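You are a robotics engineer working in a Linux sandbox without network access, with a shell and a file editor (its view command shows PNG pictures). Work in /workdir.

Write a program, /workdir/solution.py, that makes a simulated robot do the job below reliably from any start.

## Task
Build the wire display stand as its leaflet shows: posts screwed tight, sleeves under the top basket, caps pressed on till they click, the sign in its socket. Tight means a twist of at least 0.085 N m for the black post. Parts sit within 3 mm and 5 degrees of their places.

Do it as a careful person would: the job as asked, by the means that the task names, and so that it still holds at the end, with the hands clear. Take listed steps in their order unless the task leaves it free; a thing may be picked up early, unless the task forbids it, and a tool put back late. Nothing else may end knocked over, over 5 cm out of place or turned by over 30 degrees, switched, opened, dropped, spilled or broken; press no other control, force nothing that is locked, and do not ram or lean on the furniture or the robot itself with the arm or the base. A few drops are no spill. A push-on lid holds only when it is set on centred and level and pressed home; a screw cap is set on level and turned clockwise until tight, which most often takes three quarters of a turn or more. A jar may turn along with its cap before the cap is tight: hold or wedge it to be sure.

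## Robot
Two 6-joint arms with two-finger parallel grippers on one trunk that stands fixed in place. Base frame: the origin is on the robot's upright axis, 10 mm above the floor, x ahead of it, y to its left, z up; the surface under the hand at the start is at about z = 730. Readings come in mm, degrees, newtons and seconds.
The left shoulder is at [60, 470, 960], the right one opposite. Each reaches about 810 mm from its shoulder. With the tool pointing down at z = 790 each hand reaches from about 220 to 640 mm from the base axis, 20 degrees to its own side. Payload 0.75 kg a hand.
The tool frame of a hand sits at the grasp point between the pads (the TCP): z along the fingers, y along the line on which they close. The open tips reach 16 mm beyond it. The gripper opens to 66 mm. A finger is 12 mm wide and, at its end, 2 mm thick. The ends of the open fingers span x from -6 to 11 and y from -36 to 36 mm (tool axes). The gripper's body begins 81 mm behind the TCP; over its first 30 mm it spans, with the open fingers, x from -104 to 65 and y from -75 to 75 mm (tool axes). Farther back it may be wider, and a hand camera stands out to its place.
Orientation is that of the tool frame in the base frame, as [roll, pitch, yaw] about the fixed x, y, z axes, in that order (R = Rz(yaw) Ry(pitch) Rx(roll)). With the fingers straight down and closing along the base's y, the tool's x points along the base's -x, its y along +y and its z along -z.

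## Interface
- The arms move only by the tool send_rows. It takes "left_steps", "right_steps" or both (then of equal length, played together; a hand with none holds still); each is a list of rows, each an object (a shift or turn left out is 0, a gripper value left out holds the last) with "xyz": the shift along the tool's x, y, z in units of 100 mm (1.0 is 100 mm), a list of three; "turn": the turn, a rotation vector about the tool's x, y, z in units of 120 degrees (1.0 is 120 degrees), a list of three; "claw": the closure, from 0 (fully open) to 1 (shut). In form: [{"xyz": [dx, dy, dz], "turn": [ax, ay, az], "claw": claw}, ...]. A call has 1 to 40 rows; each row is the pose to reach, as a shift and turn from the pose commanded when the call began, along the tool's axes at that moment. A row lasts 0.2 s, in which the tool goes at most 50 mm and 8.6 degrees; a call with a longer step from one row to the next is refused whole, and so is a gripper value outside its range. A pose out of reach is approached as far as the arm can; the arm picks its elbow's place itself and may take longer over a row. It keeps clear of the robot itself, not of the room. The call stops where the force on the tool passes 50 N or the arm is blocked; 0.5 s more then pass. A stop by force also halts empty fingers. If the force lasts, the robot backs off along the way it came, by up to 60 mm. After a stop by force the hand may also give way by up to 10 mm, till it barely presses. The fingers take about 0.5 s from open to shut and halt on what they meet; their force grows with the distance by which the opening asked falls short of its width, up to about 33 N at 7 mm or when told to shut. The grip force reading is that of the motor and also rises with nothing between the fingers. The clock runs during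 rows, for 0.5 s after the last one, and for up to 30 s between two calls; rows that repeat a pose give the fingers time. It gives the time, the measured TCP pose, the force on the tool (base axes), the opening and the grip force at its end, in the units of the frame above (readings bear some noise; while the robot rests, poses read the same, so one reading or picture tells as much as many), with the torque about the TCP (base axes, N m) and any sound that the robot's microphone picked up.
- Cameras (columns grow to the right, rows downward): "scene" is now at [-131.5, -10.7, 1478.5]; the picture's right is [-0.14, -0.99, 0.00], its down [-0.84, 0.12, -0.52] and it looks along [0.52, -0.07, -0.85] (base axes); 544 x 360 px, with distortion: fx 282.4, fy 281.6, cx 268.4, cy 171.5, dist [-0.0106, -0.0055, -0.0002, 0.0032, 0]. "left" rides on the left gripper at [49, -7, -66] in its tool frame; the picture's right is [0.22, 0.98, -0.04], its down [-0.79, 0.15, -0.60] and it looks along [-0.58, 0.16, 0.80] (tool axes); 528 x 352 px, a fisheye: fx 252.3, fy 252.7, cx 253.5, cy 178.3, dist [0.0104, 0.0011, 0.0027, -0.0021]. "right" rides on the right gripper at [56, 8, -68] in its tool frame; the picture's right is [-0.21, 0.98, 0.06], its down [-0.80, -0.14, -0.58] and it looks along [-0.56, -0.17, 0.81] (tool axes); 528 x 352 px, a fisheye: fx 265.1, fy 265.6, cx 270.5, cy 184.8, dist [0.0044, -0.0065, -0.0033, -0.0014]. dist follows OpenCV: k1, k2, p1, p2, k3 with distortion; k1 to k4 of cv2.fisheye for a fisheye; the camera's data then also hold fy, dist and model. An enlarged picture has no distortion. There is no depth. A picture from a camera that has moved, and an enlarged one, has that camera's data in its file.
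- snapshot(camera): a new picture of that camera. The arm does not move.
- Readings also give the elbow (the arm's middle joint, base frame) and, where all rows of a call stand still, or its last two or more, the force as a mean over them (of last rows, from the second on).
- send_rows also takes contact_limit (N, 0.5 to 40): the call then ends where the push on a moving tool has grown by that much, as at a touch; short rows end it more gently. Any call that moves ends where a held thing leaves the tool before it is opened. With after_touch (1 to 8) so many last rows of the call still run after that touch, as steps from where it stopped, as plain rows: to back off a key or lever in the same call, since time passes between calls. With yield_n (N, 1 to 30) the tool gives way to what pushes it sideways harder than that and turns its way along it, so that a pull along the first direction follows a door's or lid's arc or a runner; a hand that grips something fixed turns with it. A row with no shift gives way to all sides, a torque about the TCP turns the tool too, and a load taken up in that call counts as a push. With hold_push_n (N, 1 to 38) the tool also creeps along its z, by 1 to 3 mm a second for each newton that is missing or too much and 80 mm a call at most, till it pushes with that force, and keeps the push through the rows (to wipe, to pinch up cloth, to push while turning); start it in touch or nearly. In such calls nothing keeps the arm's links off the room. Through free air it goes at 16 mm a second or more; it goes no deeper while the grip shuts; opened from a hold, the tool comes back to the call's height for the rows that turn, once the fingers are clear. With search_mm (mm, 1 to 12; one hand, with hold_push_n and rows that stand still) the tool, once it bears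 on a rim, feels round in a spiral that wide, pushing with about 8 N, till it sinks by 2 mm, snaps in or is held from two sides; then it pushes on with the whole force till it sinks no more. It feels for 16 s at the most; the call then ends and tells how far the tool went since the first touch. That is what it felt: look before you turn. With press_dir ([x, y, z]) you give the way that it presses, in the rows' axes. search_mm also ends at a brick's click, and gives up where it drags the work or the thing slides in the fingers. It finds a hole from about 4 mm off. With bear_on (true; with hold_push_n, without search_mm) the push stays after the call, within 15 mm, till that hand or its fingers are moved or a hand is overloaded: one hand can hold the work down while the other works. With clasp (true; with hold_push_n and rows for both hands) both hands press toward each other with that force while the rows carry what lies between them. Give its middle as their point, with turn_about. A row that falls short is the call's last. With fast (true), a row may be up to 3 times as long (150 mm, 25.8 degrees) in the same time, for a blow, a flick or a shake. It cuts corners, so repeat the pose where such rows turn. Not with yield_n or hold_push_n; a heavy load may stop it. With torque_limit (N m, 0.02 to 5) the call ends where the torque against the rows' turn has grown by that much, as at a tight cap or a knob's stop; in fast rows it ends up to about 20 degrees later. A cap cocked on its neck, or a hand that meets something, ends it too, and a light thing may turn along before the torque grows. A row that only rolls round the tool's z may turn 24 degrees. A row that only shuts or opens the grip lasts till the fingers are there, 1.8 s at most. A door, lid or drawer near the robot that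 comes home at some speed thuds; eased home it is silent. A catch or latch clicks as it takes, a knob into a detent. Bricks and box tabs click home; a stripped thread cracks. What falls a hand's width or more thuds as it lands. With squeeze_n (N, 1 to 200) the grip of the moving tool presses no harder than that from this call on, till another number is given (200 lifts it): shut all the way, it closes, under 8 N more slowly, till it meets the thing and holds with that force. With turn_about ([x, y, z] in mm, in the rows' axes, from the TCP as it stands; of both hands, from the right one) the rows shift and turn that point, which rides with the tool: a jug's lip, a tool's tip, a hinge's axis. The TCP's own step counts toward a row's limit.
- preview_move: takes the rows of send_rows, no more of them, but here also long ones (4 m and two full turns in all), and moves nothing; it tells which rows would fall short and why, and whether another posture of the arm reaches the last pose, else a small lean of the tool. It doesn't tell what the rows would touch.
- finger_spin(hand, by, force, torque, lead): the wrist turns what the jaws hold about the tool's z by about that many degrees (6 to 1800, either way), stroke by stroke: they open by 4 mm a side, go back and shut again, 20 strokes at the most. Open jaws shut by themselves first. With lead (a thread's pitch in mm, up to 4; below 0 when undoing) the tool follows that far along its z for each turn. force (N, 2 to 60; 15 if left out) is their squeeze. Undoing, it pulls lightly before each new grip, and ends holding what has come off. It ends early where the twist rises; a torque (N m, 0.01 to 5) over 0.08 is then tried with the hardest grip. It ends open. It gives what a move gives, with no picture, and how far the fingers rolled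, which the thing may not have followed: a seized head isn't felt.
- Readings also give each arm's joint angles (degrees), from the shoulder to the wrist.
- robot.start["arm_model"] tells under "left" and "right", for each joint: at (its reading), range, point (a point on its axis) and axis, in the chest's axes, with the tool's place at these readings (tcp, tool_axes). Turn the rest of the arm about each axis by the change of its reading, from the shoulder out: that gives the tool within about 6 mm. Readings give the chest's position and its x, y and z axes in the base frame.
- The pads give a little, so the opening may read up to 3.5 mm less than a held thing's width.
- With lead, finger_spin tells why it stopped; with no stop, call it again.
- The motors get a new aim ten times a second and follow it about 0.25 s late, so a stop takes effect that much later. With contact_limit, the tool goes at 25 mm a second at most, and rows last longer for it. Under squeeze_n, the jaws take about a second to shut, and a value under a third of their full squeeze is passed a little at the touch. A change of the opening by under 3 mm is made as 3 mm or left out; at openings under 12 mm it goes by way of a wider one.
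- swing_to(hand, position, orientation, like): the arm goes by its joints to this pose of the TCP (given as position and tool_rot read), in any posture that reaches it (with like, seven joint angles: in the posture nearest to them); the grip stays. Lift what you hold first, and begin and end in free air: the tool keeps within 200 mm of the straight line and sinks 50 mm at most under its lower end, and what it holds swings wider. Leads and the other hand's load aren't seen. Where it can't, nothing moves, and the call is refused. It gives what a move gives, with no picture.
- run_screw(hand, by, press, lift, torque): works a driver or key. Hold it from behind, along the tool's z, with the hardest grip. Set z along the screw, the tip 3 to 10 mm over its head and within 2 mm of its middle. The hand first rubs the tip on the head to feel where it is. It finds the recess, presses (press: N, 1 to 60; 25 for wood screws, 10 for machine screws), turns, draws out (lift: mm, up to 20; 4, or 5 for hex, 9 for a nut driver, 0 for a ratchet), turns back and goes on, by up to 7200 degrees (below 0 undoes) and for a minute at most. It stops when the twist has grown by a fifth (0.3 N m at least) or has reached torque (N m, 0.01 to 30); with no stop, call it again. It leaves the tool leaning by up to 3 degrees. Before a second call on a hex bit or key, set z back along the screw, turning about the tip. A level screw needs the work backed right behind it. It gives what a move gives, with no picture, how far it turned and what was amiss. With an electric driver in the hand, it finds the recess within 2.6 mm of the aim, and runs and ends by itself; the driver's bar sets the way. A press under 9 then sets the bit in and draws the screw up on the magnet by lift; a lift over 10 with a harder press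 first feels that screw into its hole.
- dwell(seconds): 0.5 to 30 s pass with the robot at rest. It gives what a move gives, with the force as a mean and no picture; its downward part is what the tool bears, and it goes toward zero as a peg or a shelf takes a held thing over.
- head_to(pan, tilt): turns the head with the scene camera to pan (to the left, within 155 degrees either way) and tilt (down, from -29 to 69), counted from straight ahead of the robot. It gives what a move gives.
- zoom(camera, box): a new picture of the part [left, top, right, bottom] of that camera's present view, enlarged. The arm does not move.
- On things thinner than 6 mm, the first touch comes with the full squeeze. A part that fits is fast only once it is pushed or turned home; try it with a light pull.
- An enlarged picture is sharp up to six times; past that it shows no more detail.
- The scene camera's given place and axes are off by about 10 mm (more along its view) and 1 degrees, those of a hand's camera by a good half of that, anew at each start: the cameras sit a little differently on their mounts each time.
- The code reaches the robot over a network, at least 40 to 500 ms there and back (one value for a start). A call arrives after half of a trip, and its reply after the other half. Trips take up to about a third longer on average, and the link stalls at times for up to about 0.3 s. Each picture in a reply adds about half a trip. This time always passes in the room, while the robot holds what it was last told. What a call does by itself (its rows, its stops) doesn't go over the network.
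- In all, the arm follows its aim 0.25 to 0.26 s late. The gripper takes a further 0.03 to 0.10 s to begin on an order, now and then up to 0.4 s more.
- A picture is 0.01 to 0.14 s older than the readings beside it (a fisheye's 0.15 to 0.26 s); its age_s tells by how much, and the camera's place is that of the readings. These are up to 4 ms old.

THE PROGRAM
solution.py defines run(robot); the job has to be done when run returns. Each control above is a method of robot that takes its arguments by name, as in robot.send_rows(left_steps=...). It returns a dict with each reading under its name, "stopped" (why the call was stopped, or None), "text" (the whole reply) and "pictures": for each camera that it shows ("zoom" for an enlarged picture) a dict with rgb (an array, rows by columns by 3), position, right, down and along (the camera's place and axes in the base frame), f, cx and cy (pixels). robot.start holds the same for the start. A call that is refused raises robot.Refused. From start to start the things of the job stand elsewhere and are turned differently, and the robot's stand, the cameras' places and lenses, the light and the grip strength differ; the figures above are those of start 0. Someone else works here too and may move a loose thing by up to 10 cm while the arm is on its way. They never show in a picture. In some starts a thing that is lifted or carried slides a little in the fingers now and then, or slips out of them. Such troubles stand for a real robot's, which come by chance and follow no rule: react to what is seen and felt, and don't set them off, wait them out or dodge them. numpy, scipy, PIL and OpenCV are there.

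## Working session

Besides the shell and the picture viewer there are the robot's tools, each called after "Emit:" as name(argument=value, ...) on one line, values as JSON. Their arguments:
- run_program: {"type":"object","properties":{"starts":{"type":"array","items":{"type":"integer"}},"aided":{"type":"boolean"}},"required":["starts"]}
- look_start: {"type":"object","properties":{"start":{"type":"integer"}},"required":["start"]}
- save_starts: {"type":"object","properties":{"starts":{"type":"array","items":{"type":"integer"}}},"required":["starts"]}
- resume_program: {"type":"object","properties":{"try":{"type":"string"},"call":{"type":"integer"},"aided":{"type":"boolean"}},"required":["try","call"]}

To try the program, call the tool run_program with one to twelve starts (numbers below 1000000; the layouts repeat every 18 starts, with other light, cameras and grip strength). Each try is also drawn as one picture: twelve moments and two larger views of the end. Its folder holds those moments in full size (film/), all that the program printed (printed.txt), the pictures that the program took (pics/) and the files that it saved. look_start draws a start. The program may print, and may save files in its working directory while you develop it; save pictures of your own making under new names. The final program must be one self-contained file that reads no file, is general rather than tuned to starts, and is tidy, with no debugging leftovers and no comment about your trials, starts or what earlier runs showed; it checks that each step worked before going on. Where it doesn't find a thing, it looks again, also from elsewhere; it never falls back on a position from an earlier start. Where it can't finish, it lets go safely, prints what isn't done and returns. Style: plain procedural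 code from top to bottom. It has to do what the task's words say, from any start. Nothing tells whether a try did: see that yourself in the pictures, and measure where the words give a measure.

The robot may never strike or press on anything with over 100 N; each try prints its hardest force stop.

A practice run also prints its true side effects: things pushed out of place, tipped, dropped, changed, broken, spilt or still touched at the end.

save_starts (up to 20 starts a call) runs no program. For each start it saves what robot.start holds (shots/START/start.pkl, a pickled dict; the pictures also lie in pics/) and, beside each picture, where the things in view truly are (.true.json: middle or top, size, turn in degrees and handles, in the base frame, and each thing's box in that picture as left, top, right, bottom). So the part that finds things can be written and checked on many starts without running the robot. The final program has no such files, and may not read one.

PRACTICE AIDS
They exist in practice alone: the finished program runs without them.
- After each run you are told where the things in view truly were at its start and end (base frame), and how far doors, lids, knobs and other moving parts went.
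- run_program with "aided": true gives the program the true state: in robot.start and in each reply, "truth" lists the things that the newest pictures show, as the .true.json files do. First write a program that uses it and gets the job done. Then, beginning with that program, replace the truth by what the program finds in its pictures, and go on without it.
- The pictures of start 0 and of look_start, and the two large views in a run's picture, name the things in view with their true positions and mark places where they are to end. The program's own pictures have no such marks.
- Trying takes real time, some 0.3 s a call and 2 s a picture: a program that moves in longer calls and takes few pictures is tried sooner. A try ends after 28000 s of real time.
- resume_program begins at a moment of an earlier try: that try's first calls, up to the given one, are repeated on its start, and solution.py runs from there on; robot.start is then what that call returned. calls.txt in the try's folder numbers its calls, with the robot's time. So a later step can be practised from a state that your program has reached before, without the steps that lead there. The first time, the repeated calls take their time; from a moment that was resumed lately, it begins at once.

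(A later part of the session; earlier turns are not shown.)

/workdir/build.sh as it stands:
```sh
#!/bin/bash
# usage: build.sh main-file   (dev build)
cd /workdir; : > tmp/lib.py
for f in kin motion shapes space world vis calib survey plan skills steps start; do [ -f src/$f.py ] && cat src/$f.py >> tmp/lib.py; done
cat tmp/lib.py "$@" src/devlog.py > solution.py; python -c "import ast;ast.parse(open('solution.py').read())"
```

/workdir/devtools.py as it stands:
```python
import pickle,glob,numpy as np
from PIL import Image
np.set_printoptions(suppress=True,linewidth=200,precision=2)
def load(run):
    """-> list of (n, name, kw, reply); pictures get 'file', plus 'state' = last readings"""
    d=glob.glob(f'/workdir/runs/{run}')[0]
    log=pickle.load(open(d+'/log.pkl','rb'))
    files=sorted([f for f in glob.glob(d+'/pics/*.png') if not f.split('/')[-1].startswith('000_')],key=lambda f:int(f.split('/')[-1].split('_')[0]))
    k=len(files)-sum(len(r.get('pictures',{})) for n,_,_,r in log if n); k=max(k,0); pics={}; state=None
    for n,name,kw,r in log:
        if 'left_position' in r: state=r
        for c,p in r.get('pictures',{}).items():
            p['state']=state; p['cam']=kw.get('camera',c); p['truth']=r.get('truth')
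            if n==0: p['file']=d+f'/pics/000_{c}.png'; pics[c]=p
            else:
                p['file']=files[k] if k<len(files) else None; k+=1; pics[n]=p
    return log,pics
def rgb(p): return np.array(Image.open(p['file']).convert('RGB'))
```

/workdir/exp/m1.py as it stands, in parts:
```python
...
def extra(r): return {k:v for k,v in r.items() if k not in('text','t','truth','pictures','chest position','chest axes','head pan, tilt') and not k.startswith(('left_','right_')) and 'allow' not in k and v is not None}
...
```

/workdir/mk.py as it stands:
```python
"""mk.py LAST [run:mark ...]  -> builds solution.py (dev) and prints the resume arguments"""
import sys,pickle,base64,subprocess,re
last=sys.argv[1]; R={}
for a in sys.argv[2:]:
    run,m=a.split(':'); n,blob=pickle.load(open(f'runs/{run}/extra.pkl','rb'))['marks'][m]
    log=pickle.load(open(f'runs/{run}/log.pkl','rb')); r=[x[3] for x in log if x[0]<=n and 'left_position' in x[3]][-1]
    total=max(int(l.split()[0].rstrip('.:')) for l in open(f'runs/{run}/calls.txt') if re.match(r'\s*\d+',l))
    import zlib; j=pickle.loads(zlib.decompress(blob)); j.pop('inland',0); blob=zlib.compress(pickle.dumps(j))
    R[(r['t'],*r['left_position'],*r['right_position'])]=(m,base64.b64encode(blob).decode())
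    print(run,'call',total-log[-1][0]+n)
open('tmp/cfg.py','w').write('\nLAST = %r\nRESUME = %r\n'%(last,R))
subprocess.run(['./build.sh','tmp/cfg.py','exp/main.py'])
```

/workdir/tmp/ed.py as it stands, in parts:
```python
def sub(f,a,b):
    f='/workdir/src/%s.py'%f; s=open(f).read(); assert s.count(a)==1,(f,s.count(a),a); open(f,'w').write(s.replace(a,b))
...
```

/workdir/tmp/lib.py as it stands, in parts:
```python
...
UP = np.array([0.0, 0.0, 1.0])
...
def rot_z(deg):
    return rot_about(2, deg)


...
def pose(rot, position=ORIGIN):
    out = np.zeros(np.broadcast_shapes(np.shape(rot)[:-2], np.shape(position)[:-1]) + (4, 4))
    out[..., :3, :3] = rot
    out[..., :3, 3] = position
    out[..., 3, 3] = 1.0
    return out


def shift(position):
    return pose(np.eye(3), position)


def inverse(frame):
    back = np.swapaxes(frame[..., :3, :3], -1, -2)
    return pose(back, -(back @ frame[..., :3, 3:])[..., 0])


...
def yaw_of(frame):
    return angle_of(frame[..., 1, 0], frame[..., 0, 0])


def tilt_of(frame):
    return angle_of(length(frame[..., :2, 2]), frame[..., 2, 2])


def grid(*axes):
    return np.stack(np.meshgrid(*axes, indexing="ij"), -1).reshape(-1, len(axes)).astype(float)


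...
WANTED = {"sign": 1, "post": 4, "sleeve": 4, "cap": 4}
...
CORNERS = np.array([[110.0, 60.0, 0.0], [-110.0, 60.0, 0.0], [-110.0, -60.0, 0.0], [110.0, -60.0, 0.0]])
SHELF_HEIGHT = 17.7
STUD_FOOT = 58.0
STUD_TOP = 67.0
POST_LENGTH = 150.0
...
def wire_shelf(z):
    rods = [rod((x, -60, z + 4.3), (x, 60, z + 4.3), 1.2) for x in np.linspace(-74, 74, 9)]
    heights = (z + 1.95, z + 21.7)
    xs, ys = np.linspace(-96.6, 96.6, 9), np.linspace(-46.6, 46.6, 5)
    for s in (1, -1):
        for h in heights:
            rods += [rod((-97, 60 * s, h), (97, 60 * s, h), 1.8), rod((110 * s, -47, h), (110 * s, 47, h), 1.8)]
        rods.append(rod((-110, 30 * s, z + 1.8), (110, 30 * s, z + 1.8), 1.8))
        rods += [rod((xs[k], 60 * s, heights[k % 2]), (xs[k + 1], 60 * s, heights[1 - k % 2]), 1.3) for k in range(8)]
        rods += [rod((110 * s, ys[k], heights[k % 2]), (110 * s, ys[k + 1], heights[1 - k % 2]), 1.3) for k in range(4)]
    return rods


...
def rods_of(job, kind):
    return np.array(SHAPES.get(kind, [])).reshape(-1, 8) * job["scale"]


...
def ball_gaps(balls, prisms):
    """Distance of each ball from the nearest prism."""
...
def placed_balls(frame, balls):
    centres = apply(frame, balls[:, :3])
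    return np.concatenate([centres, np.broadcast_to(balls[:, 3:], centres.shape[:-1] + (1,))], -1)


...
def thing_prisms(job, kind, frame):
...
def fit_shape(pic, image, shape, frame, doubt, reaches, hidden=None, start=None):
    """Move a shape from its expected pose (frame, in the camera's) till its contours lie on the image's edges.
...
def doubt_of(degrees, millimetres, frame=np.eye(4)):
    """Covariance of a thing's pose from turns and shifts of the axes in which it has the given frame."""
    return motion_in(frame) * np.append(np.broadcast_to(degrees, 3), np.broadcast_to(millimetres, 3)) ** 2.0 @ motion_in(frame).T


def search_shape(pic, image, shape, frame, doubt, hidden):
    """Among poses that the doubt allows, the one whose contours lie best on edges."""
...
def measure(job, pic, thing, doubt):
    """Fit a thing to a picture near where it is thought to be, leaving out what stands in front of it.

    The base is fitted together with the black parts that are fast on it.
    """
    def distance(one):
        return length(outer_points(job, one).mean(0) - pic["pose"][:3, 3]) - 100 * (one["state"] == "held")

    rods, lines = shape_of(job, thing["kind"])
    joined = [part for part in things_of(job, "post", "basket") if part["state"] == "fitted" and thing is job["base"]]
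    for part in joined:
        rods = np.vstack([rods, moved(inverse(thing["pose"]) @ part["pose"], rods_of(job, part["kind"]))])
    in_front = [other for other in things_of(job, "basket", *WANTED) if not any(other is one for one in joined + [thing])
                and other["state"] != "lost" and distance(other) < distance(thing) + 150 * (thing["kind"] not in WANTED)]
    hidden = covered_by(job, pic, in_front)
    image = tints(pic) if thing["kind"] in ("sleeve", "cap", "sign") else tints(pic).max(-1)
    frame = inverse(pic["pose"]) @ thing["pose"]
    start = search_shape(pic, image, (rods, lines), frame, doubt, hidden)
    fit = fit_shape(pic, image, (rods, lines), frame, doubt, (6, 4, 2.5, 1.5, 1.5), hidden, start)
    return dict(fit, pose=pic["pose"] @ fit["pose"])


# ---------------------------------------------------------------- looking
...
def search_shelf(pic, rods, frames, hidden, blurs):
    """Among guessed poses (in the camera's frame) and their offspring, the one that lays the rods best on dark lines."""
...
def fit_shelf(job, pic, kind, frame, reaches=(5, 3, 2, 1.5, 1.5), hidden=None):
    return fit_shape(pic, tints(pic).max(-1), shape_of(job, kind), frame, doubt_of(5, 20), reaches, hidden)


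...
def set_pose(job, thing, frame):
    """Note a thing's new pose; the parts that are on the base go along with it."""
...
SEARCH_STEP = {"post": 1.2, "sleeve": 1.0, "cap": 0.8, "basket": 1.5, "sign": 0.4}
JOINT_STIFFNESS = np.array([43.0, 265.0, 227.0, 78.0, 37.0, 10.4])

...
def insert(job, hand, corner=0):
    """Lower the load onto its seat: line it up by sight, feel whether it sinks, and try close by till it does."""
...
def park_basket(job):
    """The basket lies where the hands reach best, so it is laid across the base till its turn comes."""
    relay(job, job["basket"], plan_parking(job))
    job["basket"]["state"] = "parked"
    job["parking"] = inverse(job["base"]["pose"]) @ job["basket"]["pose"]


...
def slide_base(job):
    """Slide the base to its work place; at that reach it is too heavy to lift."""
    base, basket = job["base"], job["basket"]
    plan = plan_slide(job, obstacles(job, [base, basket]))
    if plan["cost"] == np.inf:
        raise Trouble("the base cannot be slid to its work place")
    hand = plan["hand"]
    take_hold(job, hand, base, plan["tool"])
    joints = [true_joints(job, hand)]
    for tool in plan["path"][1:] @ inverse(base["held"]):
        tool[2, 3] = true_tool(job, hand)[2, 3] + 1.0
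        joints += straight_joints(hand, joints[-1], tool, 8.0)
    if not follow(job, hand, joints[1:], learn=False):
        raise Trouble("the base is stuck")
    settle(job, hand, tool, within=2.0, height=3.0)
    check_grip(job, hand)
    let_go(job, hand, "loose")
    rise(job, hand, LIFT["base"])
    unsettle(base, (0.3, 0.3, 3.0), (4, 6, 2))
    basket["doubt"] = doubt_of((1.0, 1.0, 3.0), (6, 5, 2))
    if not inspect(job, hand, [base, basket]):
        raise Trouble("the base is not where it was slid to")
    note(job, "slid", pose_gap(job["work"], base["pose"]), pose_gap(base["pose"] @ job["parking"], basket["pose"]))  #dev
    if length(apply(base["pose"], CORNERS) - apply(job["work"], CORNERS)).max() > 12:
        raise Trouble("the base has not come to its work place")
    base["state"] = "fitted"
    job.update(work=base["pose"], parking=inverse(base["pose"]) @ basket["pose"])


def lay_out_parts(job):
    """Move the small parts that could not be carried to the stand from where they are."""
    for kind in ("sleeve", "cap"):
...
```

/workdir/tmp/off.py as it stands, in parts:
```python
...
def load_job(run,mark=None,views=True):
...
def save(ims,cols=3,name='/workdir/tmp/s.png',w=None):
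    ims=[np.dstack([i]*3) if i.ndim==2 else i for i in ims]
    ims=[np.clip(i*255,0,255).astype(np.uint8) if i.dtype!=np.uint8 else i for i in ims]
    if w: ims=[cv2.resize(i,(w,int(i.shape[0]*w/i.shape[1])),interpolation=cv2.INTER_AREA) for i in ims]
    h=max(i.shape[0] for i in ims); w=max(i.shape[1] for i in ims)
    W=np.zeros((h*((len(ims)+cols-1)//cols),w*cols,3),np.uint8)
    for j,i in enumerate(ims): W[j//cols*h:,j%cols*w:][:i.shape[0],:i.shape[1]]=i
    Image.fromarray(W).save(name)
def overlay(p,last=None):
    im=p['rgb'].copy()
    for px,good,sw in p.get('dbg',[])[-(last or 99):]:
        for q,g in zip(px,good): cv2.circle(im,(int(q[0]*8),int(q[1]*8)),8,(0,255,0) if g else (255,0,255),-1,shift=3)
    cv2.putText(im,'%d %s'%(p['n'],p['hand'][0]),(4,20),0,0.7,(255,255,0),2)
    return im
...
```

View /workdir/runs/027_start10/film.png

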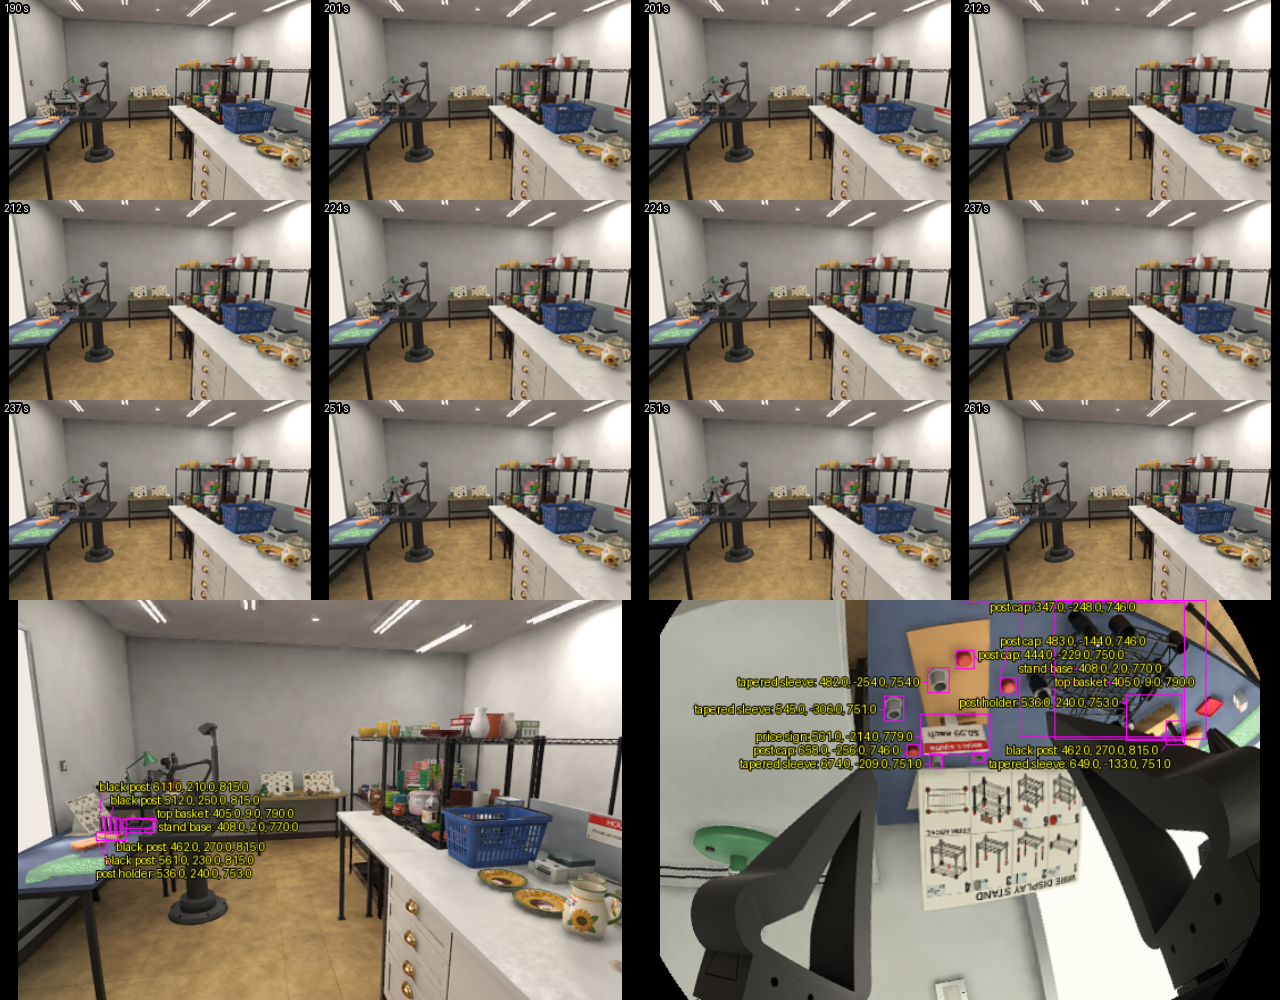

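```bash
cd /workdir; cat src/calib.py src/survey.py
```

```text
# ---------------------------------------------------------------- looking

CLEAR_SIGHT = unit([-0.37, 0.0, 0.93])      # from the camera, in the tool's axes: past the fingertips
PARKED = np.array([30.0, -30.0, 130.0, 0.0, 55.0, 0.0])


def park(job, hand):
    """Draw an arm back from the table, rolling the hand if its load needs the room."""
    now = true_joints(job, hand)
    if np.abs(now - PARKED)[:5].max() > 8:
        q = PARKED + np.outer(np.arange(-120, 121, 30), np.eye(6)[5])
        room = np.minimum(free_room(job, hand, q, hand_balls(job, hand), obstacles(job)), 60)
        ahead = arm_balls(hand, q, hand_balls(job, hand))[..., 0].max(-1) * bool(job[hand]["load"])
        travel(job, hand, q[np.argmax(room - np.abs(q[:, 5]) / 10 - ahead / 10)])


def viewpoints(job, hand, target, distances, rolls=(0,), margin=22.0, ignore=()):
    """Joint angles from which a hand's camera has the target in clear sight, and the camera's places there."""
    heading, tilt, roll, distance = grid(np.arange(-60, 61, 15), np.arange(-20, 61, 10), rolls, distances).T
    rots = tool_rot(bearing(hand, target) + heading, tilt, roll)
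    cameras = target - distance[:, None] * (rots @ CLEAR_SIGHT)
    q = joints_for(hand, pose(rots, cameras - rots @ job[hand]["mount"][:3, 3]))
    good = np.abs(q[:, 4]) > 12
    q, cameras = q[good], cameras[good]
    good = free_room(job, hand, q, hand_balls(job, hand), obstacles(job)) > margin
    if job["surveyed"]:
        sight = target + unit(cameras - target)[:, None] * np.arange(30.0, min(distances), 8.0)[:, None]
        seen = good & (ball_gaps(np.insert(sight, 3, 0.0, axis=-1), obstacles(job, ignore)).min(-1) > 8)
        good = seen if seen.any() else good
    return q[good], cameras[good]


def face(job, hand, target, distances=(200, 250, 300, 360, 440), avoid=(), ignore=()):
    """Turn a hand's camera on a point, from steeply above if it can, and from elsewhere than the places to avoid."""
    q, cameras = viewpoints(job, hand, target, distances, (-60, 0, 60), ignore=ignore)
    if not len(q):
        raise Trouble("the %s hand finds no place to look from" % hand)
    cost = length(cameras - target) / 100 - 4 * unit(cameras - target)[:, 2] + length(q - true_joints(job, hand)) / 120
    for place in avoid:
        cost += 4 * np.exp(-length(unit(cameras - target) - unit(place - target)) ** 2 / 0.15)
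    travel(job, hand, q[np.argmin(cost)])
    return cameras[np.argmin(cost)]


def search_shelf(pic, rods, frames, hidden, blurs):
    """Among guessed poses (in the camera's frame) and their offspring, the one that lays the rods best on dark lines."""
    chance = np.random.default_rng(1)
    seen = (hidden == 0).astype(np.float32)
    dark = np.clip(0.9 - tints(pic).max(-1), 0, 1) * seen
    for blur in blurs:
        points = points_along(rods[(rods[:, 6] > 1.5) | (blur < 4)], max(12.0, 2.2 * blur))
        sigma = blur * pic["f"] / np.median(length(frames[:, :3, 3]))
        fine, wide = (cv2.GaussianBlur(dark, (0, 0), s) / (cv2.GaussianBlur(seen, (0, 0), s) + 1e-3) for s in (sigma, 3 * sigma))
        lines = (fine - wide) * seen
        scores = np.concatenate([sample(lines, project(pic, apply(some, points[:, :3])), 0) @ (points[:, 3] * points[:, 4])
                                 for some in np.array_split(frames, 1 + len(frames) // 2000)])
        best = frames[np.argsort(-scores)[:40]]
        parents = np.repeat(best, 30, axis=0)
        noise = chance.normal(size=(len(parents), 7)) * blur
        frames = np.vstack([best, shift(0.5 * noise[:, :3] + 1.5 * noise[:, 3:4] * unit(parents[:, :3, 3]))
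                            @ parents @ pose(rot_of(noise[:, 4:] * [0.3, 0.3, 0.35]))])
    return best[0]


def fit_shelf(job, pic, kind, frame, reaches=(5, 3, 2, 1.5, 1.5), hidden=None):
    return fit_shape(pic, tints(pic).max(-1), shape_of(job, kind), frame, doubt_of(5, 20), reaches, hidden)


def shelves_in(job, pic):
    """Search a whole picture for the two wire shelves and tell the base from the basket."""
    x, y, yaw = grid(np.arange(340, 740, 9), np.arange(-330, 330, 9), np.arange(-180, 0, 7.5)).T
    guesses = inverse(pic["pose"]) @ pose(rot_z(yaw), np.stack([x, y, np.full_like(x, job["table"] + 9)], -1))
    hidden, found = cv2.dilate(pic["hidden"], disc(10)), []
    for _ in range(2):
        frame = search_shelf(pic, rods_of(job, "basket"), guesses, hidden, (7, 6, 5, 4, 3, 2.5, 2, 1.5))
        found.append({"basket": fit_shelf(job, pic, "basket", frame),
                      "base": fit_shelf(job, pic, "base", frame @ shift(-UP * SHELF_HEIGHT * job["scale"]))})
        corners = project(pic, apply(frame, np.vstack([CORNERS * 1.1, CORNERS * 1.1 + 24 * UP])))
        cv2.fillConvexPoly(hidden, cv2.convexHull(corners.astype(np.int32)), 255)
    pairs = [{"base": first["base"], "basket": second["basket"]} for first, second in (found, found[::-1])]
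    return max(pairs, key=lambda pair: pair["base"]["share"] + pair["basket"]["share"])


# ---------------------------------------------------------------- finding out how arms and cameras truly stand
#
# The unknowns are, for each arm, 18 joint errors and its camera's turn and shift; then the kit's scale,
# the table's height, and x, y and yaw of the base and of the basket.

ARM_DOUBT = np.array([1.5, 1.5, 1.5, 3, 3, 3, 0.001, 0.1, 0.1, 0.3, 0.3, 0.3] + [0.08] * 6 + [0.6] * 3 + [5.0] * 3)
FIRST_DOUBT = np.concatenate([ARM_DOUBT, ARM_DOUBT, [0.03, 12.0], np.full(6, 200.0)])
FIRST_UNKNOWN = {"left": 0, "right": 24, "scale": 48, "table": 49, "base": 50, "basket": 53}


def use_unknowns(job, unknowns):
    job.update(unknowns=unknowns, scale=unknowns[FIRST_UNKNOWN["scale"]], table=unknowns[FIRST_UNKNOWN["table"]])
    for hand in HANDS:
        own = unknowns[FIRST_UNKNOWN[hand]:][:24]
        job[hand].update(errors=own[:18], mount=job[hand]["told_mount"] @ pose(rot_of(own[18:21]), own[21:]))
    for kind in ("base", "basket"):
        x, y, yaw = unknowns[FIRST_UNKNOWN[kind]:][:3]
        job[kind]["pose"] = pose(rot_z(yaw), [x, y, job["table"]])


def sighting_slopes(job, hand, kind, q, gravity, way):
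    """The camera's pose, and how each unknown turns and shifts a shelf's seen pose against its supposed one."""
    tool, points, axes = chain(hand, q + joint_errors(job[hand]["errors"], gravity, way))
    camera, place = tool @ job[hand]["mount"], job[kind]["pose"][:3, 3]
    by_joint = np.hstack([axes, np.radians(np.cross(axes, place - points))]).T
    own_axes = camera[:3, :3]
    slopes = np.zeros((6, len(FIRST_DOUBT)))
    slopes[:, FIRST_UNKNOWN[hand]:][:, :24] = np.hstack([
        by_joint, by_joint * gravity, by_joint * way,
        np.vstack([own_axes, np.radians(np.cross(own_axes.T, place - camera[:3, 3])).T]),
        np.vstack([np.zeros((3, 3)), own_axes])])
    slopes[3:, FIRST_UNKNOWN["scale"]] = (place - camera[:3, 3]) / job["scale"]
    slopes[5, FIRST_UNKNOWN["table"]] = -1.0
    slopes[[3, 4, 2], FIRST_UNKNOWN[kind] + np.arange(3)] = -1.0
    return camera, slopes


def solve_unknowns(job, first_guess, sightings):
    """Fit the unknowns to all sightings of the shelves. Returns their covariance."""
    for loose in (100.0, 30.0, 10.0, 5.0, 4.0, 4.0):
        normal = np.diag(FIRST_DOUBT ** -2.0)
        pull = normal @ (job["unknowns"] - first_guess)
        for pic, kind, fit, scale in sightings:
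            camera, slopes = sighting_slopes(job, pic["hand"], kind, pic["q"], pic["gravity"], pic["way"])
            seen = camera @ pose(fit["pose"][:3, :3], fit["pose"][:3, 3] * job["scale"] / scale)
            error = np.roll(pose_gap(seen, job[kind]["pose"]), 3)
            to_world = np.kron(np.eye(2), seen[:3, :3])
            doubt = 4 * np.linalg.inv(fit["told"] + 1e-4 * np.eye(6)) + doubt_of(0.08, 0.35)
            weight = to_world @ np.linalg.inv(doubt * (9 if pic.get("model") == "fisheye" else 1)) @ to_world.T
            fit["error"] = error  #dev
            weight /= 1 + error @ weight @ error / loose ** 2
            normal += slopes.T @ weight @ slopes
            pull += slopes.T @ weight @ error
        use_unknowns(job, job["unknowns"] - np.linalg.solve(normal, pull))
    return np.linalg.inv(normal)


def find_shelves(job):
    """Look over the table till base and basket are both found. Returns those first sightings."""
    places, lead = [], None
    for hand, y in (("left", 40), ("left", -90), ("left", 160), ("right", 0), ("right", 120), ("right", -140)):
        park(job, OTHER[hand])
        places.append(face(job, hand, np.array([520.0, lead or y, job["table"]]), (380, 430, 480), places))
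        pic = take_picture(job, hand)
        job["views"].append(pic)
        fits = shelves_in(job, pic)
        note(job, "shelves", [(round(fit["share"], 2), int(fit["count"])) for fit in fits.values()])  #dev
        good = [fit for fit in fits.values() if fit["share"] > 0.62 and fit["count"] > 120]
        lead = (pic["pose"] @ good[0]["pose"])[1, 3] if good else None
        if len(good) == 2:
            for kind, fit in fits.items():
                if yaw_of(pic["pose"] @ fit["pose"]) > 0:
                    fit.update(fit_shelf(job, pic, kind, fit["pose"] @ pose(rot_z(180.0))))
                seen = pic["pose"] @ fit["pose"]
                job["unknowns"][FIRST_UNKNOWN[kind]:][:3] = seen[0, 3], seen[1, 3], yaw_of(seen)
            use_unknowns(job, job["unknowns"])
            return [(pic, kind, fit, job["scale"]) for kind, fit in fits.items()]
    raise Trouble("the base and the basket are not to be seen")


def calibrate(job):
    """Look at the shelves from the poses that are least well known, till both arms' errors are found."""
    sightings = find_shelves(job)
    first_guess = job["unknowns"].copy()
    doubt = solve_unknowns(job, first_guess, sightings)
    chance = np.random.default_rng(2)
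    for hand in HANDS:
        park(job, OTHER[hand])
        good_views = 0
        for view in range(20):
            kind = ("basket", "base")[view % 2]
            options = viewpoints(job, hand, job[kind]["pose"][:3, 3], (250, 290, 340, 390), np.arange(-120, 121, 40),
                                 45.0 if good_views < 4 else 22.0)[0]
            options = chance.permutation(options[np.abs(options[:, 3]) < 70])[:40]
            if not len(options):
                continue
            slopes = np.array([sighting_slopes(job, hand, kind, q, gravity_torques(hand, q), np.sign(q - job[hand]["q"]))[1]
                               for q in options]) / np.array([0.15] * 3 + [0.5] * 3)[:, None]
            gains = np.linalg.slogdet(np.eye(6) + slopes @ doubt @ np.swapaxes(slopes, 1, 2))[1]
            travel(job, hand, options[np.argmax(gains)])
            job["views"].append(take_picture(job, hand))
            pic = take_picture(job, hand, outer_points(job, job[kind]), 135 if good_views < 3 else 100)
            before = len(sightings)
            for shelf in ("base", "basket"):
                slopes = sighting_slopes(job, hand, shelf, pic["q"], pic["gravity"], pic["way"])[1]
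                spread = 2 * slopes @ doubt @ slopes.T + doubt_of(0.3, 1.5)
                noise = chance.multivariate_normal(np.zeros(6), spread, 3000)
                frame = job[shelf]["pose"]
                guesses = inverse(pic["pose"]) @ pose(rot_of(noise[:, :3]) @ frame[:3, :3], frame[:3, 3] + noise[:, 3:])
                blurs = (6, 5, 4, 3, 2, 1.5) if np.trace(spread[3:, 3:]) > 50 else (2.5, 1.5)
                fit = fit_shelf(job, pic, shelf, search_shelf(pic, rods_of(job, shelf), guesses, pic["hidden"], blurs))
                if fit["share"] > 0.7 and fit["count"] > 250:
                    sightings.append((pic, shelf, fit, job["scale"]))
            doubt = solve_unknowns(job, first_guess, sightings)
            good_views += len(sightings) > before
            if good_views == 10:
                break
        errors = np.array([fit["error"] for pic, _, fit, _ in sightings if pic["hand"] == hand and not pic.get("model")])  #dev
        note(job, "cal", hand, view + 1, len(errors), np.sqrt(np.mean(errors ** 2, 0)), job[hand]["errors"][:6])  #dev
        if good_views < 6:
            raise Trouble("the %s camera does not see the shelves well enough" % hand)


# ---------------------------------------------------------------- finding the parts

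CELL = 3.0
PLAN = np.stack(np.meshgrid(np.arange(240, 870, CELL), np.arange(-620, 620, CELL), indexing="ij"), -1)
BLUE, GREY, RED, DARK = range(4)
BOARD_TOP = 4.0
HOLDER_TOP = 33.0


def colour_masks(pic):
    if "masks" not in pic:
        red, green, blue = np.moveaxis(np.log(tints(pic)), -1, 0)
        pic["masks"] = np.uint8(255) * np.stack([(np.abs(red - blue) < 0.13) & (np.abs(green) < 0.5),
                                 (red - blue > 0.16) & (red - blue < 0.58) & (green > -0.45),
                                 (red - 1.5 * green + 0.5 * blue > 0.4) & (red > -0.3), green < -0.8], -1)
    return pic["masks"]


def plan_view(job, views, height, in_front=(), aslant=False):
    """For each cell of the plan at this height, the share of the views that show each colour there."""
    points = np.insert(PLAN, 2, job["table"] + height, axis=-1).astype(np.float32)
    total, weights = 0.0, 0.0
    for pic in views:
        pixels, sight = pixels_of(pic, points), pic["pose"][:3, 3] - points
        past_side_table = apply(inverse(job["corner"]), points + sight * (160 - height) / sight[..., 2:])[..., 1] > -20
        weight = (sample(covered_by(job, pic, in_front), pixels, 255) == 0) * past_side_table * (300 / length(sight)) ** 2
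        weight *= 2 * unit(sight)[..., 0] ** 2 if aslant else 1
        total, weights = total + sample(colour_masks(pic), pixels) * weight[..., None], weights + weight
    return (total / 255 / (weights[..., None] + 0.2)).astype(np.float32)


def on_plan(layer, points):
    return sample(layer.astype(np.float32), (points[..., 1::-1] - PLAN[0, 0, ::-1]) / CELL, 0)


def blurred(layer, radius):
    kernel = disc(radius / CELL).astype(np.float32)
    return cv2.filter2D(layer.astype(np.float32), -1, kernel / kernel.sum())


def patches(mask):
    labels, count = ndimage.label(mask)
    return sorted((labels == label + 1 for label in range(count)), key=np.sum, reverse=True)


def peaks(score, least, apart):
    """The places where a score is highest, best first."""
    found, score = [], score * (PLAN[..., 0] < 790)
    while score.max() > least and len(found) < 8:
        gaps = length(PLAN - PLAN[np.unravel_index(score.argmax(), score.shape)])
        weight = np.maximum(score - 0.7 * score.max(), 0) * (gaps < 10)
        found.append(np.tensordot(weight, PLAN, 2) / weight.sum())
        PEAKS.append(round(float(score.max()), 2))  #dev
        score = score * (gaps > apart)
    return found
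PEAKS = []  #dev


def map_table(job, views):
    """Find the blue top, and its corner at the front on the right."""
    blue = ndimage.binary_opening(plan_view(job, views, 0)[..., BLUE] > 0.4)
    cells = PLAN[blue & patches(ndimage.binary_dilation(blue, iterations=2))[0]]
    hull = cv2.convexHull(cells.astype(np.float32))[:, 0]
    turns = rot_z(np.arange(-10, 10.1, 0.25))[:, :2, :2]
    turn = turns[np.argmax(((hull - cells.mean(0)) @ turns).min(1) @ [2, 1])]
    job["corner"] = pose(rot_z(yaw_of(turn)), np.append(turn @ (hull @ turn).min(0), 0))


def inland(job):
    """How far each cell of the plan lies from the table's front and right edges."""
    return ((PLAN - job["corner"][:2, 3]) @ job["corner"][:2, :2]).min(-1)


def find_signs(job, views):
    band = plan_view(job, views, BOARD_TOP + (BAND_FOOT + SIGN_TOP) / 2 * job["scale"], aslant=True)[..., RED]
    large = ndimage.binary_opening(plan_view(job, views, 10)[..., RED] > 0.3, disc(15 / CELL))
    band *= (inland(job) > -30) & (blurred(large, 60) < 0.01)
    cells, yaws = PLAN[band > 0.15], np.arange(-180, 0, 3.0)
    if not len(cells):
        return []
    frames = pose(rot_z(yaws), np.insert(cells, 2, job["table"] + BOARD_TOP, axis=1)[:, None])
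    along, *aside = (on_plan(band, apply(frames, grid(np.linspace(-45, 45, 16), ys, (0,)) * job["scale"])).mean(-1)
                     for ys in ((-1.5, 1.5), (-14, -22), (14, 22)))
    score = along - 1.5 * np.maximum(*aside)
    found = []
    while score.max() > 0.1 and len(found) < 5:
        PEAKS.append(round(float(score.max()), 2))  #dev
        found.append(frames[np.unravel_index(score.argmax(), score.shape)])
        score[length(cells - found[-1][:2, 3]) < 70] = 0
    return found


def find_posts(job, views):
    dark = [plan_view(job, views, BOARD_TOP + height * job["scale"])[..., DARK] for height in (RING_TOP, POST_LENGTH - 5)]
    score = blurred(np.minimum(*dark), 4) - 0.7 * blurred(dark[1], 24) - blurred(plan_view(job, views, HOLDER_TOP)[..., BLUE], 18)
    return [shift([*place, job["table"] + BOARD_TOP]) for place in peaks(score * (inland(job) > 15), 0.25, 35)]


def find_small_parts(job, views, kind):
    colour, height = {"cap": (RED, 10), "sleeve": (GREY, 11)}[kind]
    layer = plan_view(job, views, height, things_of(job, "sign"))
    blob = blurred(layer[..., colour], 10)
    score = blob - 1.5 * ndimage.grey_opening(blob, footprint=disc(24 / CELL)) - blurred(layer[..., BLUE], 7)
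    return [shift([*place, job["table"] + BOARD_TOP / 2]) for place in peaks(score * (inland(job) > -8), 0.3, 24)]


def likeness(job, views, thing):
    """How well a supposed thing's outline shows in the nearest pictures, and where they put it."""
    middle = outer_points(job, thing).mean(0)
    views = sorted(views, key=lambda pic: length(pic["pose"][:3, 3] - middle) + 4.0 * sample(pic["hidden"], pixels_of(pic, middle), 255))
    fits = [measure(job, pic, thing, doubt_of(2, (3, 3, 1.5))) for pic in views[:5]]
    shares = np.array([fit["share"] * (fit["count"] > 8) for fit in fits])
    best = np.argsort(shares)[-3:]
    return shares[best].mean(), pose(thing["pose"][:3, :3], np.median([fits[i]["pose"][:3, 3] for i in best], axis=0))


def find_kind(job, views, kind):
    """Poses of the things of one kind that the views show, the surest first."""
    if kind in ("sleeve", "cap"):
        frames = find_small_parts(job, views, kind)
    else:
        frames = {"sign": find_signs, "post": find_posts}[kind](job, views)
    checked = [likeness(job, views, {"kind": kind, "pose": frame, "state": "loose"}) for frame in frames]
    note(job, "found", kind, PEAKS, np.array([one[0] for one in checked]))  #dev
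    PEAKS.clear()  #dev
    found = []
    for rank in sorted(range(len(frames)), key=lambda rank: 0.03 * rank - checked[rank][0]):
        share, frame = checked[rank]
        if share > 0.3 and all(length(frame[:3, 3] - other[:3, 3]) > 18 for other in found):
            found.append(frame)
    return found


def map_clutter(job, views):
    """Make obstacles of all else on the table: the posts' holder, the board with the sign's blocks, the leaflet."""
    ground = plan_view(job, views, 0)
    taken = (ground[..., BLUE] < 0.08) & (inland(job) > 0)
    job["clutter"] = [box_in(sign["pose"], (0, 0), (32, 11), 0, -4, 17) for sign in things_of(job, "sign")]
    for patch in patches(ndimage.binary_opening(taken, disc(20 / CELL))):
        centre, size, yaw = cv2.minAreaRect(PLAN[patch].astype(np.float32))
        kinds = [thing["kind"] for thing in job["things"] if on_plan(patch, thing["pose"][:3, 3]) > 0.5]
        top = HOLDER_TOP if "post" in kinds else BOARD_TOP if "sign" in kinds else 120 if centre[0] > 720 else 70
        job["clutter"].append(prism(centre, yaw, np.array(size) / 2 + CELL, 0, 0, job["table"] + top))
        if top == BOARD_TOP:
            job["board"] = pose(rot_z(yaw), [*centre, 0]), np.array(size) / 2 + CELL


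def look_over(job, places, cameras):
    """Take a whole picture of each place on the table, with the nearer hand and from a new side."""
    views = []
    for hand in ("right", "left"):
        for place in places:
            if (place[1] > job["middle"]) == (hand == "left"):
                park(job, OTHER[hand])
                cameras.append(face(job, hand, np.append(place, job["table"]), avoid=cameras[len(views)::len(places)]))
                views.append(take_picture(job, hand))
    return views


def survey(job):
    """Find all the parts, and the side of the basket on which its socket sits."""
    job["middle"] = job["base"]["pose"][1, 3]
    views, cameras = [locate_camera(job, pic) for pic in job.pop("views")], []
    map_table(job, views)
    edge = job["corner"][1, 3]
    places = np.vstack([grid((350, 520, 680), (edge + 60, edge + 200)), grid((420, 600), (job["middle"] + 150, job["middle"] + 260))])
    for _ in range(3):
        views += look_over(job, places, cameras)
        map_table(job, views)
        if read_views(job, views):
            job["surveyed"] = True
            return
    raise Trouble("not all the parts are to be seen")


def read_views(job, views):
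    del job["things"][2:]
    for kind, count in WANTED.items():
        for frame in find_kind(job, views, kind)[:count]:
            new_thing(job, kind, frame)
    map_clutter(job, views)
    sides = job["basket"]["pose"] @ pose(rot_z(np.array([0.0, 180.0])))
    dark = blurred(plan_view(job, views, 20)[..., DARK], 4)
    darkness = on_plan(dark, apply(sides, (SOCKET + grid((-8, 0, 8), (2,), (0,))) * job["scale"])).mean(-1)
    note(job, "socket", darkness)  #dev
    job["basket"]["pose"] = sides[np.argmax(darkness)]
    return len(job["things"]) == 2 + sum(WANTED.values())
```

```bash
cd /workdir/tmp; cat > u1.py <<'E'
from off import *
job=load_job('027_start10','clear',False)
p=job['pic'](43)
base,basket=job['base'],job['basket']
set_pose(job,base,pose(rot_z(-93),[408,2,job['table']]))
f=measure(job,p,base,doubt_of(1,4)); print(f['share']); set_pose(job,base,f['pose'])
for d in (doubt_of((.5,.5,8),(10,10,1.5)),doubt_of((.5,.5,12),(15,15,1.5)),doubt_of((.5,.5,6),(8,8,1.5))):
    t=time.time(); f=measure(job,p,basket,d); print(f['share'],yaw_of(f['pose']),f['pose'][:3,3],time.time()-t)
x,y,yaw=grid(np.arange(-40,41,5),np.arange(-40,41,5),np.arange(-30,31,3)).T
g=inverse(p['pose'])@basket['pose']@pose(rot_z(yaw),np.stack([x,y,0*x],-1))
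for hid in (p['hidden'],):
  for bl in ((4,3,2.5,2,1.5),(3,2,1.5)):
    fr=search_shelf(p,rods_of(job,'basket'),g,hid,bl); f=fit_shelf(job,p,'basket',fr); w=p['pose']@f['pose']; print(f['share'],yaw_of(w),w[:3,3],tilt_of(w))
save([overlay(p,1)],1)
E
python u1.py
```

```text
0.67030424
0.59502584 12.181189072222836 [402.76   8.07 779.76] 0.09050393104553223
0.62599844 12.279753693478394 [402.86   8.22 779.93] 0.10444164276123047
0.4258926 12.298681995771691 [383.89   4.12 780.29] 0.09212207794189453
0.34372026 11.92400196858429 [387.67   4.57 779.25] 3.35575719542387
0.35097915 11.945407393631186 [388.02   4.6  778.7 ] 3.418111323997734
```

```bash
cd /workdir/tmp; cat > e.py <<'E'
from ed import *
sub('vis','''    start = search_shape(pic, image, (rods, lines), frame, doubt, hidden)
    fit = fit_shape(pic, image, (rods, lines), frame, doubt, (6, 4, 2.5, 1.5, 1.5), hidden, start)
''','''    start = search_shape(pic, image, (rods, lines), frame, doubt, hidden)
    wires_off = (0, -1, 1) if thing["kind"] not in WANTED and doubt[3, 3] > 16 else (0,)
    fit = max((fit_shape(pic, image, (rods, lines), frame, doubt, (6, 4, 2.5, 1.5, 1.5), hidden,
                         start @ shift([wires * WIRE_PITCH * job["scale"], 0, 0])) for wires in wires_off), key=lambda fit: fit["share"])
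''')
sub('shapes','''SHELF_HEIGHT = 17.7
''','''SHELF_HEIGHT = 17.7
WIRE_PITCH = 18.5
''')
sub('shapes','np.linspace(-74, 74, 9)','WIRE_PITCH * np.arange(-4, 5)')
sub('steps','doubt_of((1.0, 1.0, 3.0), (6, 5, 2))','doubt_of((0.5, 0.5, 10.0), (12, 12, 1.5))')
sub('steps','''    job.update(work=base["pose"], parking=inverse(base["pose"]) @ basket["pose"])
''','''    job.update(work=base["pose"], parking=inverse(base["pose"]) @ basket["pose"])
    studs = placed_balls(base["pose"], np.insert(CORNERS + UP * STUD_FOOT, 3, 0.0, axis=1) * job["scale"])
    if ball_gaps(studs, thing_prisms(job, "basket", basket["pose"])).min() < 32:
        park_basket(job)
''')
sub('skills','[43.0, 265.0, 227.0, 78.0, 37.0, 10.4]','[200.0, 380.0, 450.0, 76.0, 136.0, 20.0]')
E
cat ed.py; python e.py; cd ..; python mk.py post0 022_start10:survey 022_start11:survey 022_start16:survey 022_start17:survey 022_start12:survey 022_start15:survey
```

```text
def sub(f,a,b):
    f='/workdir/src/%s.py'%f; s=open(f).read(); assert s.count(a)==1,(f,s.count(a),a); open(f,'w').write(s.replace(a,b))
def func(f,name,new):
    """replace a top-level function (or delete it if new is empty)"""
    import re
    f='/workdir/src/%s.py'%f; s=open(f).read(); m=re.search(r'^def %s\(.*?(?=^\S|\Z)'%name,s[0:],re.S|re.M)
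    a=s.index('def %s('%name); m=re.search(r'^[^\s]',s[a+4:],re.M) ; 
    rest=s[a:].split('\n'); k=1
    while k<len(rest) and (rest[k]=='' or rest[k][0] in ' \t'): k+=1
    tail='\n'.join(rest[k:]); new=new.strip('\n')
    open(f,'w').write((s[:a]+(new+'\n\n\n' if new else '')+tail).rstrip('\n')+'\n')
022_start10 call 163
022_start11 call 139
022_start16 call 132
022_start17 call 194
022_start12 call 137
022_start15 call 133
```

Emit:
resume_program(try="022_start10", call=163)

```text
start 10: the program ran to its end; ended at 315 s after 70 calls; force stops 0; side effects: none; picture: runs/028_start10/film.png
truly, at the start (base frame, mm): stand base middle [595.0, 23.0, 770.0], turned -90.0 degrees; top basket middle [415.0, 7.0, 750.0], turned -85.0 degrees; price sign middle [561.0, -214.0, 779.0], turned -81.0 degrees; tapered sleeve middle [649.0, -133.0, 751.0], turned 158.0 degrees; tapered sleeve middle [674.0, -209.0, 751.0], turned -18.0 degrees; tapered sleeve middle [545.0, -306.0, 751.0], turned 118.0 degrees; tapered sleeve middle [482.0, -254.0, 754.0], turned 50.0 degrees; black post middle [462.0, 270.0, 815.0], turned 25.0 degrees; post cap middle [444.0, -229.0, 750.0], turned 56.0 degrees; black post middle [512.0, 250.0, 815.0], turned 102.0 degrees; post cap middle [347.0, -248.0, 746.0], turned 101.0 degrees; black post middle [561.0, 230.0, 815.0], turned -110.0 degrees; post cap middle [483.0, -144.0, 746.0], turned 95.0 degrees; black post middle [611.0, 210.0, 815.0], turned 105.0 degrees; post cap middle [658.0, -256.0, 746.0], turned -144.0 degrees; post holder middle [536.0, 240.0, 753.0], turned -112.0 degrees
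truly, at the end (base frame, mm): stand base middle [406.0, 2.0, 770.0], turned -94.0 degrees; top basket middle [388.0, 3.0, 790.0], turned -4.0 degrees; price sign middle [561.0, -214.0, 779.0], turned -81.0 degrees; tapered sleeve middle [674.0, -209.0, 751.0], turned -18.0 degrees; tapered sleeve middle [545.0, -306.0, 751.0], turned 118.0 degrees; tapered sleeve middle [482.0, -254.0, 754.0], turned 50.0 degrees; black post middle [462.0, 270.0, 815.0], turned 25.0 degrees; post cap middle [444.0, -229.0, 750.0], turned 56.0 degrees; black post middle [512.0, 250.0, 815.0], turned 102.0 degrees; post cap middle [347.0, -248.0, 746.0], turned 101.0 degrees; black post middle [561.0, 230.0, 815.0], turned -110.0 degrees; post cap middle [483.0, -144.0, 746.0], turned 95.0 degrees; black post middle [611.0, 210.0, 815.0], turned 105.0 degrees; post cap middle [658.0, -256.0, 746.0], turned -144.0 degrees; post holder middle [536.0, 240.0, 753.0], turned -112.0 degrees; stand leaflet middle [812.0, -18.0, 871.0], turned -88.0 degrees
<run_path>.Trouble: the post is not where it was
real 130 s, cpu 9 s
```

Emit:
resume_program(try="022_start16", call=132)

```text
start 16: the program ran to its end; ended at 245 s after 63 calls; force stops 0; side effects: rack post is still touched; picture: runs/029_start16/film.png
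truly, at the start (base frame, mm): stand base middle [618.0, -111.0, 774.0], turned -110.0 degrees; top basket middle [450.0, -95.0, 754.0], turned -103.0 degrees; price sign middle [529.0, -288.0, 781.0], turned -90.0 degrees; tapered sleeve middle [337.0, -140.0, 755.0], turned 176.0 degrees; tapered sleeve middle [643.0, -355.0, 755.0], turned -76.0 degrees; tapered sleeve middle [605.0, -325.0, 755.0], turned -111.0 degrees; tapered sleeve middle [440.0, -371.0, 755.0], turned 42.0 degrees; black post middle [453.0, 198.0, 816.0], turned -25.0 degrees; post cap middle [479.0, -382.0, 750.0], turned -57.0 degrees; black post middle [503.0, 194.0, 816.0], turned -84.0 degrees; post cap middle [615.0, -264.0, 750.0], turned -34.0 degrees; black post middle [554.0, 190.0, 816.0], turned 34.0 degrees; post cap middle [562.0, -266.0, 752.0], turned -125.0 degrees; black post middle [605.0, 186.0, 816.0], turned 1.0 degrees; post cap middle [326.0, -264.0, 750.0], turned 157.0 degrees; desk lamp middle [495.0, -540.0, 1130.0], turned -137.0 degrees
truly, at the end (base frame, mm): stand base middle [386.0, 26.0, 774.0], turned -90.0 degrees; top basket middle [356.0, 25.0, 793.0], turned -179.0 degrees; price sign middle [529.0, -288.0, 781.0], turned -90.0 degrees; tapered sleeve middle [337.0, -140.0, 755.0], turned 176.0 degrees; tapered sleeve middle [643.0, -355.0, 755.0], turned -76.0 degrees; tapered sleeve middle [605.0, -325.0, 755.0], turned -111.0 degrees; tapered sleeve middle [440.0, -371.0, 755.0], turned 42.0 degrees; black post middle [453.0, 198.0, 816.0], turned -25.0 degrees; post cap middle [479.0, -382.0, 750.0], turned -57.0 degrees; black post middle [503.0, 194.0, 816.0], turned -84.0 degrees; post cap middle [615.0, -264.0, 750.0], turned -34.0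 degrees; black post middle [554.0, 190.0, 816.0], turned 34.0 degrees; post cap middle [562.0, -266.0, 752.0], turned -125.0 degrees; black post middle [442.0, -74.0, 923.0], turned -34.0 degrees; post cap middle [326.0, -264.0, 750.0], turned 157.0 degrees; cork parts board middle [454.0, -288.0, 751.0], turned -90.0 degrees
<run_path>.Trouble: the post or the stand is not to be seen where it should be
real 86 s, cpu 8 s
```

```bash
cd /workdir; tail -n 100 runs/02[89]*/notes.txt
```

```text
==> runs/028_start10/notes.txt <==
0 MARK place
5   fit 5 basket 0.92 658 [-0.23 -0.01 -0.09] [0.28 0.08 0.05]
8   fit 8 basket 0.92 684 [-0.02  0.04  0.1 ] [-0.02  0.52 -0.08]
11 close in basket [-0.52  0.38 -0.83]
12 grip left basket 3.40 [0.24 0.   0.92]
24   fit 24 basket 0.51 369 [ 0.37 -0.34  0.46] [ 0.12  0.81 -1.1 ]
24 MARK park
24 MARK clear
28   fit 28 base 0.83 426 [-0.06  0.21  0.05] [-0.57  0.97 -0.61]
31   fit 31 base 0.79 315 [-0.03 -0.06 -0.12] [0.32 0.23 0.08]
32 close in base [-0.64  0.2   0.24]
33 grip left base 3.60 [ 0.54  0.   -0.41]
41   fit 41 base 0.65 363 [0.15 0.5  0.53] [-0.32  2.22  0.18]
41   fit 41 basket 0.67 584 [-0.08  0.13 16.76] [21.43  4.66  1.37]
41 slid [-2.83  0.53 -0.17 -0.09 -0.03 -1.28] [-21.67  -3.4   -1.43   0.14   0.   -16.76]
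48   fit 48 basket 0.62 682 [-0.53 -0.38 -0.54] [-3.42  0.85 -0.39]
51   fit 51 basket 0.71 807 [-0.3   0.27 -0.02] [ 0.48  0.08 -0.01]
53 close in basket [ 0.9  -0.26  0.18]
54 grip right basket 3.40 [ 0.44 -0.   -0.21]
64   fit 64 basket 0.64 805 [-0.65 -0.39 -0.34] [ 0.84  0.43 -0.77]
64 MARK base
64 MARK layout
64 fetch post 0 left 3.50 40.00
70   fit 70 post 0.21 26 [-0.74 -2.36  0.  ] [-1.49 -1.55 -0.65]
<lambda>:2196 > fit_part:2163 > fetch:2147 > take:1809 > take_hold:1804 > close_in:1774 <run_path>.Trouble: the post is not where it was

==> runs/029_start16/notes.txt <==
0 MARK place
7   fit 7 basket 0.87 857 [-0.14 -0.26  0.06] [-0.33 -1.25 -0.88]
10   fit 10 basket 0.84 827 [-0.02 -0.    0.  ] [ 0.18 -0.21 -0.26]
12 close in basket [-1.03  0.44  0.39]
13 grip right basket 3.10 [1.17 0.   0.  ]
25   fit 25 basket 0.75 730 [ 0.24 -0.12  0.08] [-0.51  1.56  0.09]
25 MARK park
25 MARK clear
29   fit 29 base 0.83 380 [ 0.   -0.31  0.06] [ 0.19 -0.29 -0.97]
32   fit 32 base 0.84 385 [-0.1  -0.05 -0.02] [-0.41 -0.29 -0.32]
33 close in base [0.73 0.9  0.77]
34 grip right base 4.90 [-0.37  0.   -0.57]
45   fit 45 base 0.82 463 [0.13 1.13 0.33] [-1.73  4.14  3.24]
45   fit 45 basket 0.76 925 [-1.    0.14  0.47] [ 6.32 -1.69  3.64]
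45 slid [-3.28 -0.65 -0.06  0.11 -0.09 -0.21] [ 6.33 -1.65 -3.68 -0.67  0.03 -0.47]
45 MARK base
45 MARK layout
45 fetch post 0 left 1.73 32.00
52   fit 52 post 0.78 96 [-0.04  0.44 -0.  ] [1.07 1.38 0.07]
55   fit 55 post 0.78 173 [ 0.14 -0.47  0.  ] [ 1.16  0.39 -0.59]
56 close in post [-0.39 -0.44 -0.03]
57 grip left post 13.60 [ 0.2 -0.  -0.1]
58 MARK has-post0
60   fit 60 post 0.92 137 [ 0.23 -0.45 -0.  ] [1.46 0.53 0.71]
63   fit 63 post 0.84 123 [-0.07 -0.27  0.  ] [ 0.34 -0.12  0.07]
63   fit 63 base 0.00 0 [0. 0. 0.] [-0.  0. -0.]
<lambda>:2196 > fit_part:2165 > insert:1932 <run_path>.Trouble: the post or the stand is not to be seen where it should be
```

```bash
cd /workdir/tmp; cat > ov.py <<'E'
"""ov.py cols w RUN:id,id ... -> overlays"""
from off import *
ims=[]
for a in sys.argv[3:]:
    run,ids=a.split(':'); run=os.path.basename(glob.glob('/workdir/runs/%s*'%run)[0]) if '_' not in run else run
    ex=pickle.load(open('/workdir/runs/%s/extra.pkl'%run,'rb')); log,files=devtools.load(run)
    ids=[k for k in ex['pics'] if int(ids.split('-')[0])<=k<=int(ids.split('-')[1])] if '-' in ids else ids.split(',')
    for k in ids:
        raw=str(k).endswith('r'); k=int(str(k).rstrip('r'))
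        p=dict(ex['pics'][k],rgb=devtools.rgb(files[k]))
        if raw: p['dbg']=[]
        ims.append(overlay(p))
save(ims,int(sys.argv[1]),w=int(sys.argv[2]))
E
python ov.py 3 500 028:70,70r 029:45,52,60,63
```

```text
(no output)
```

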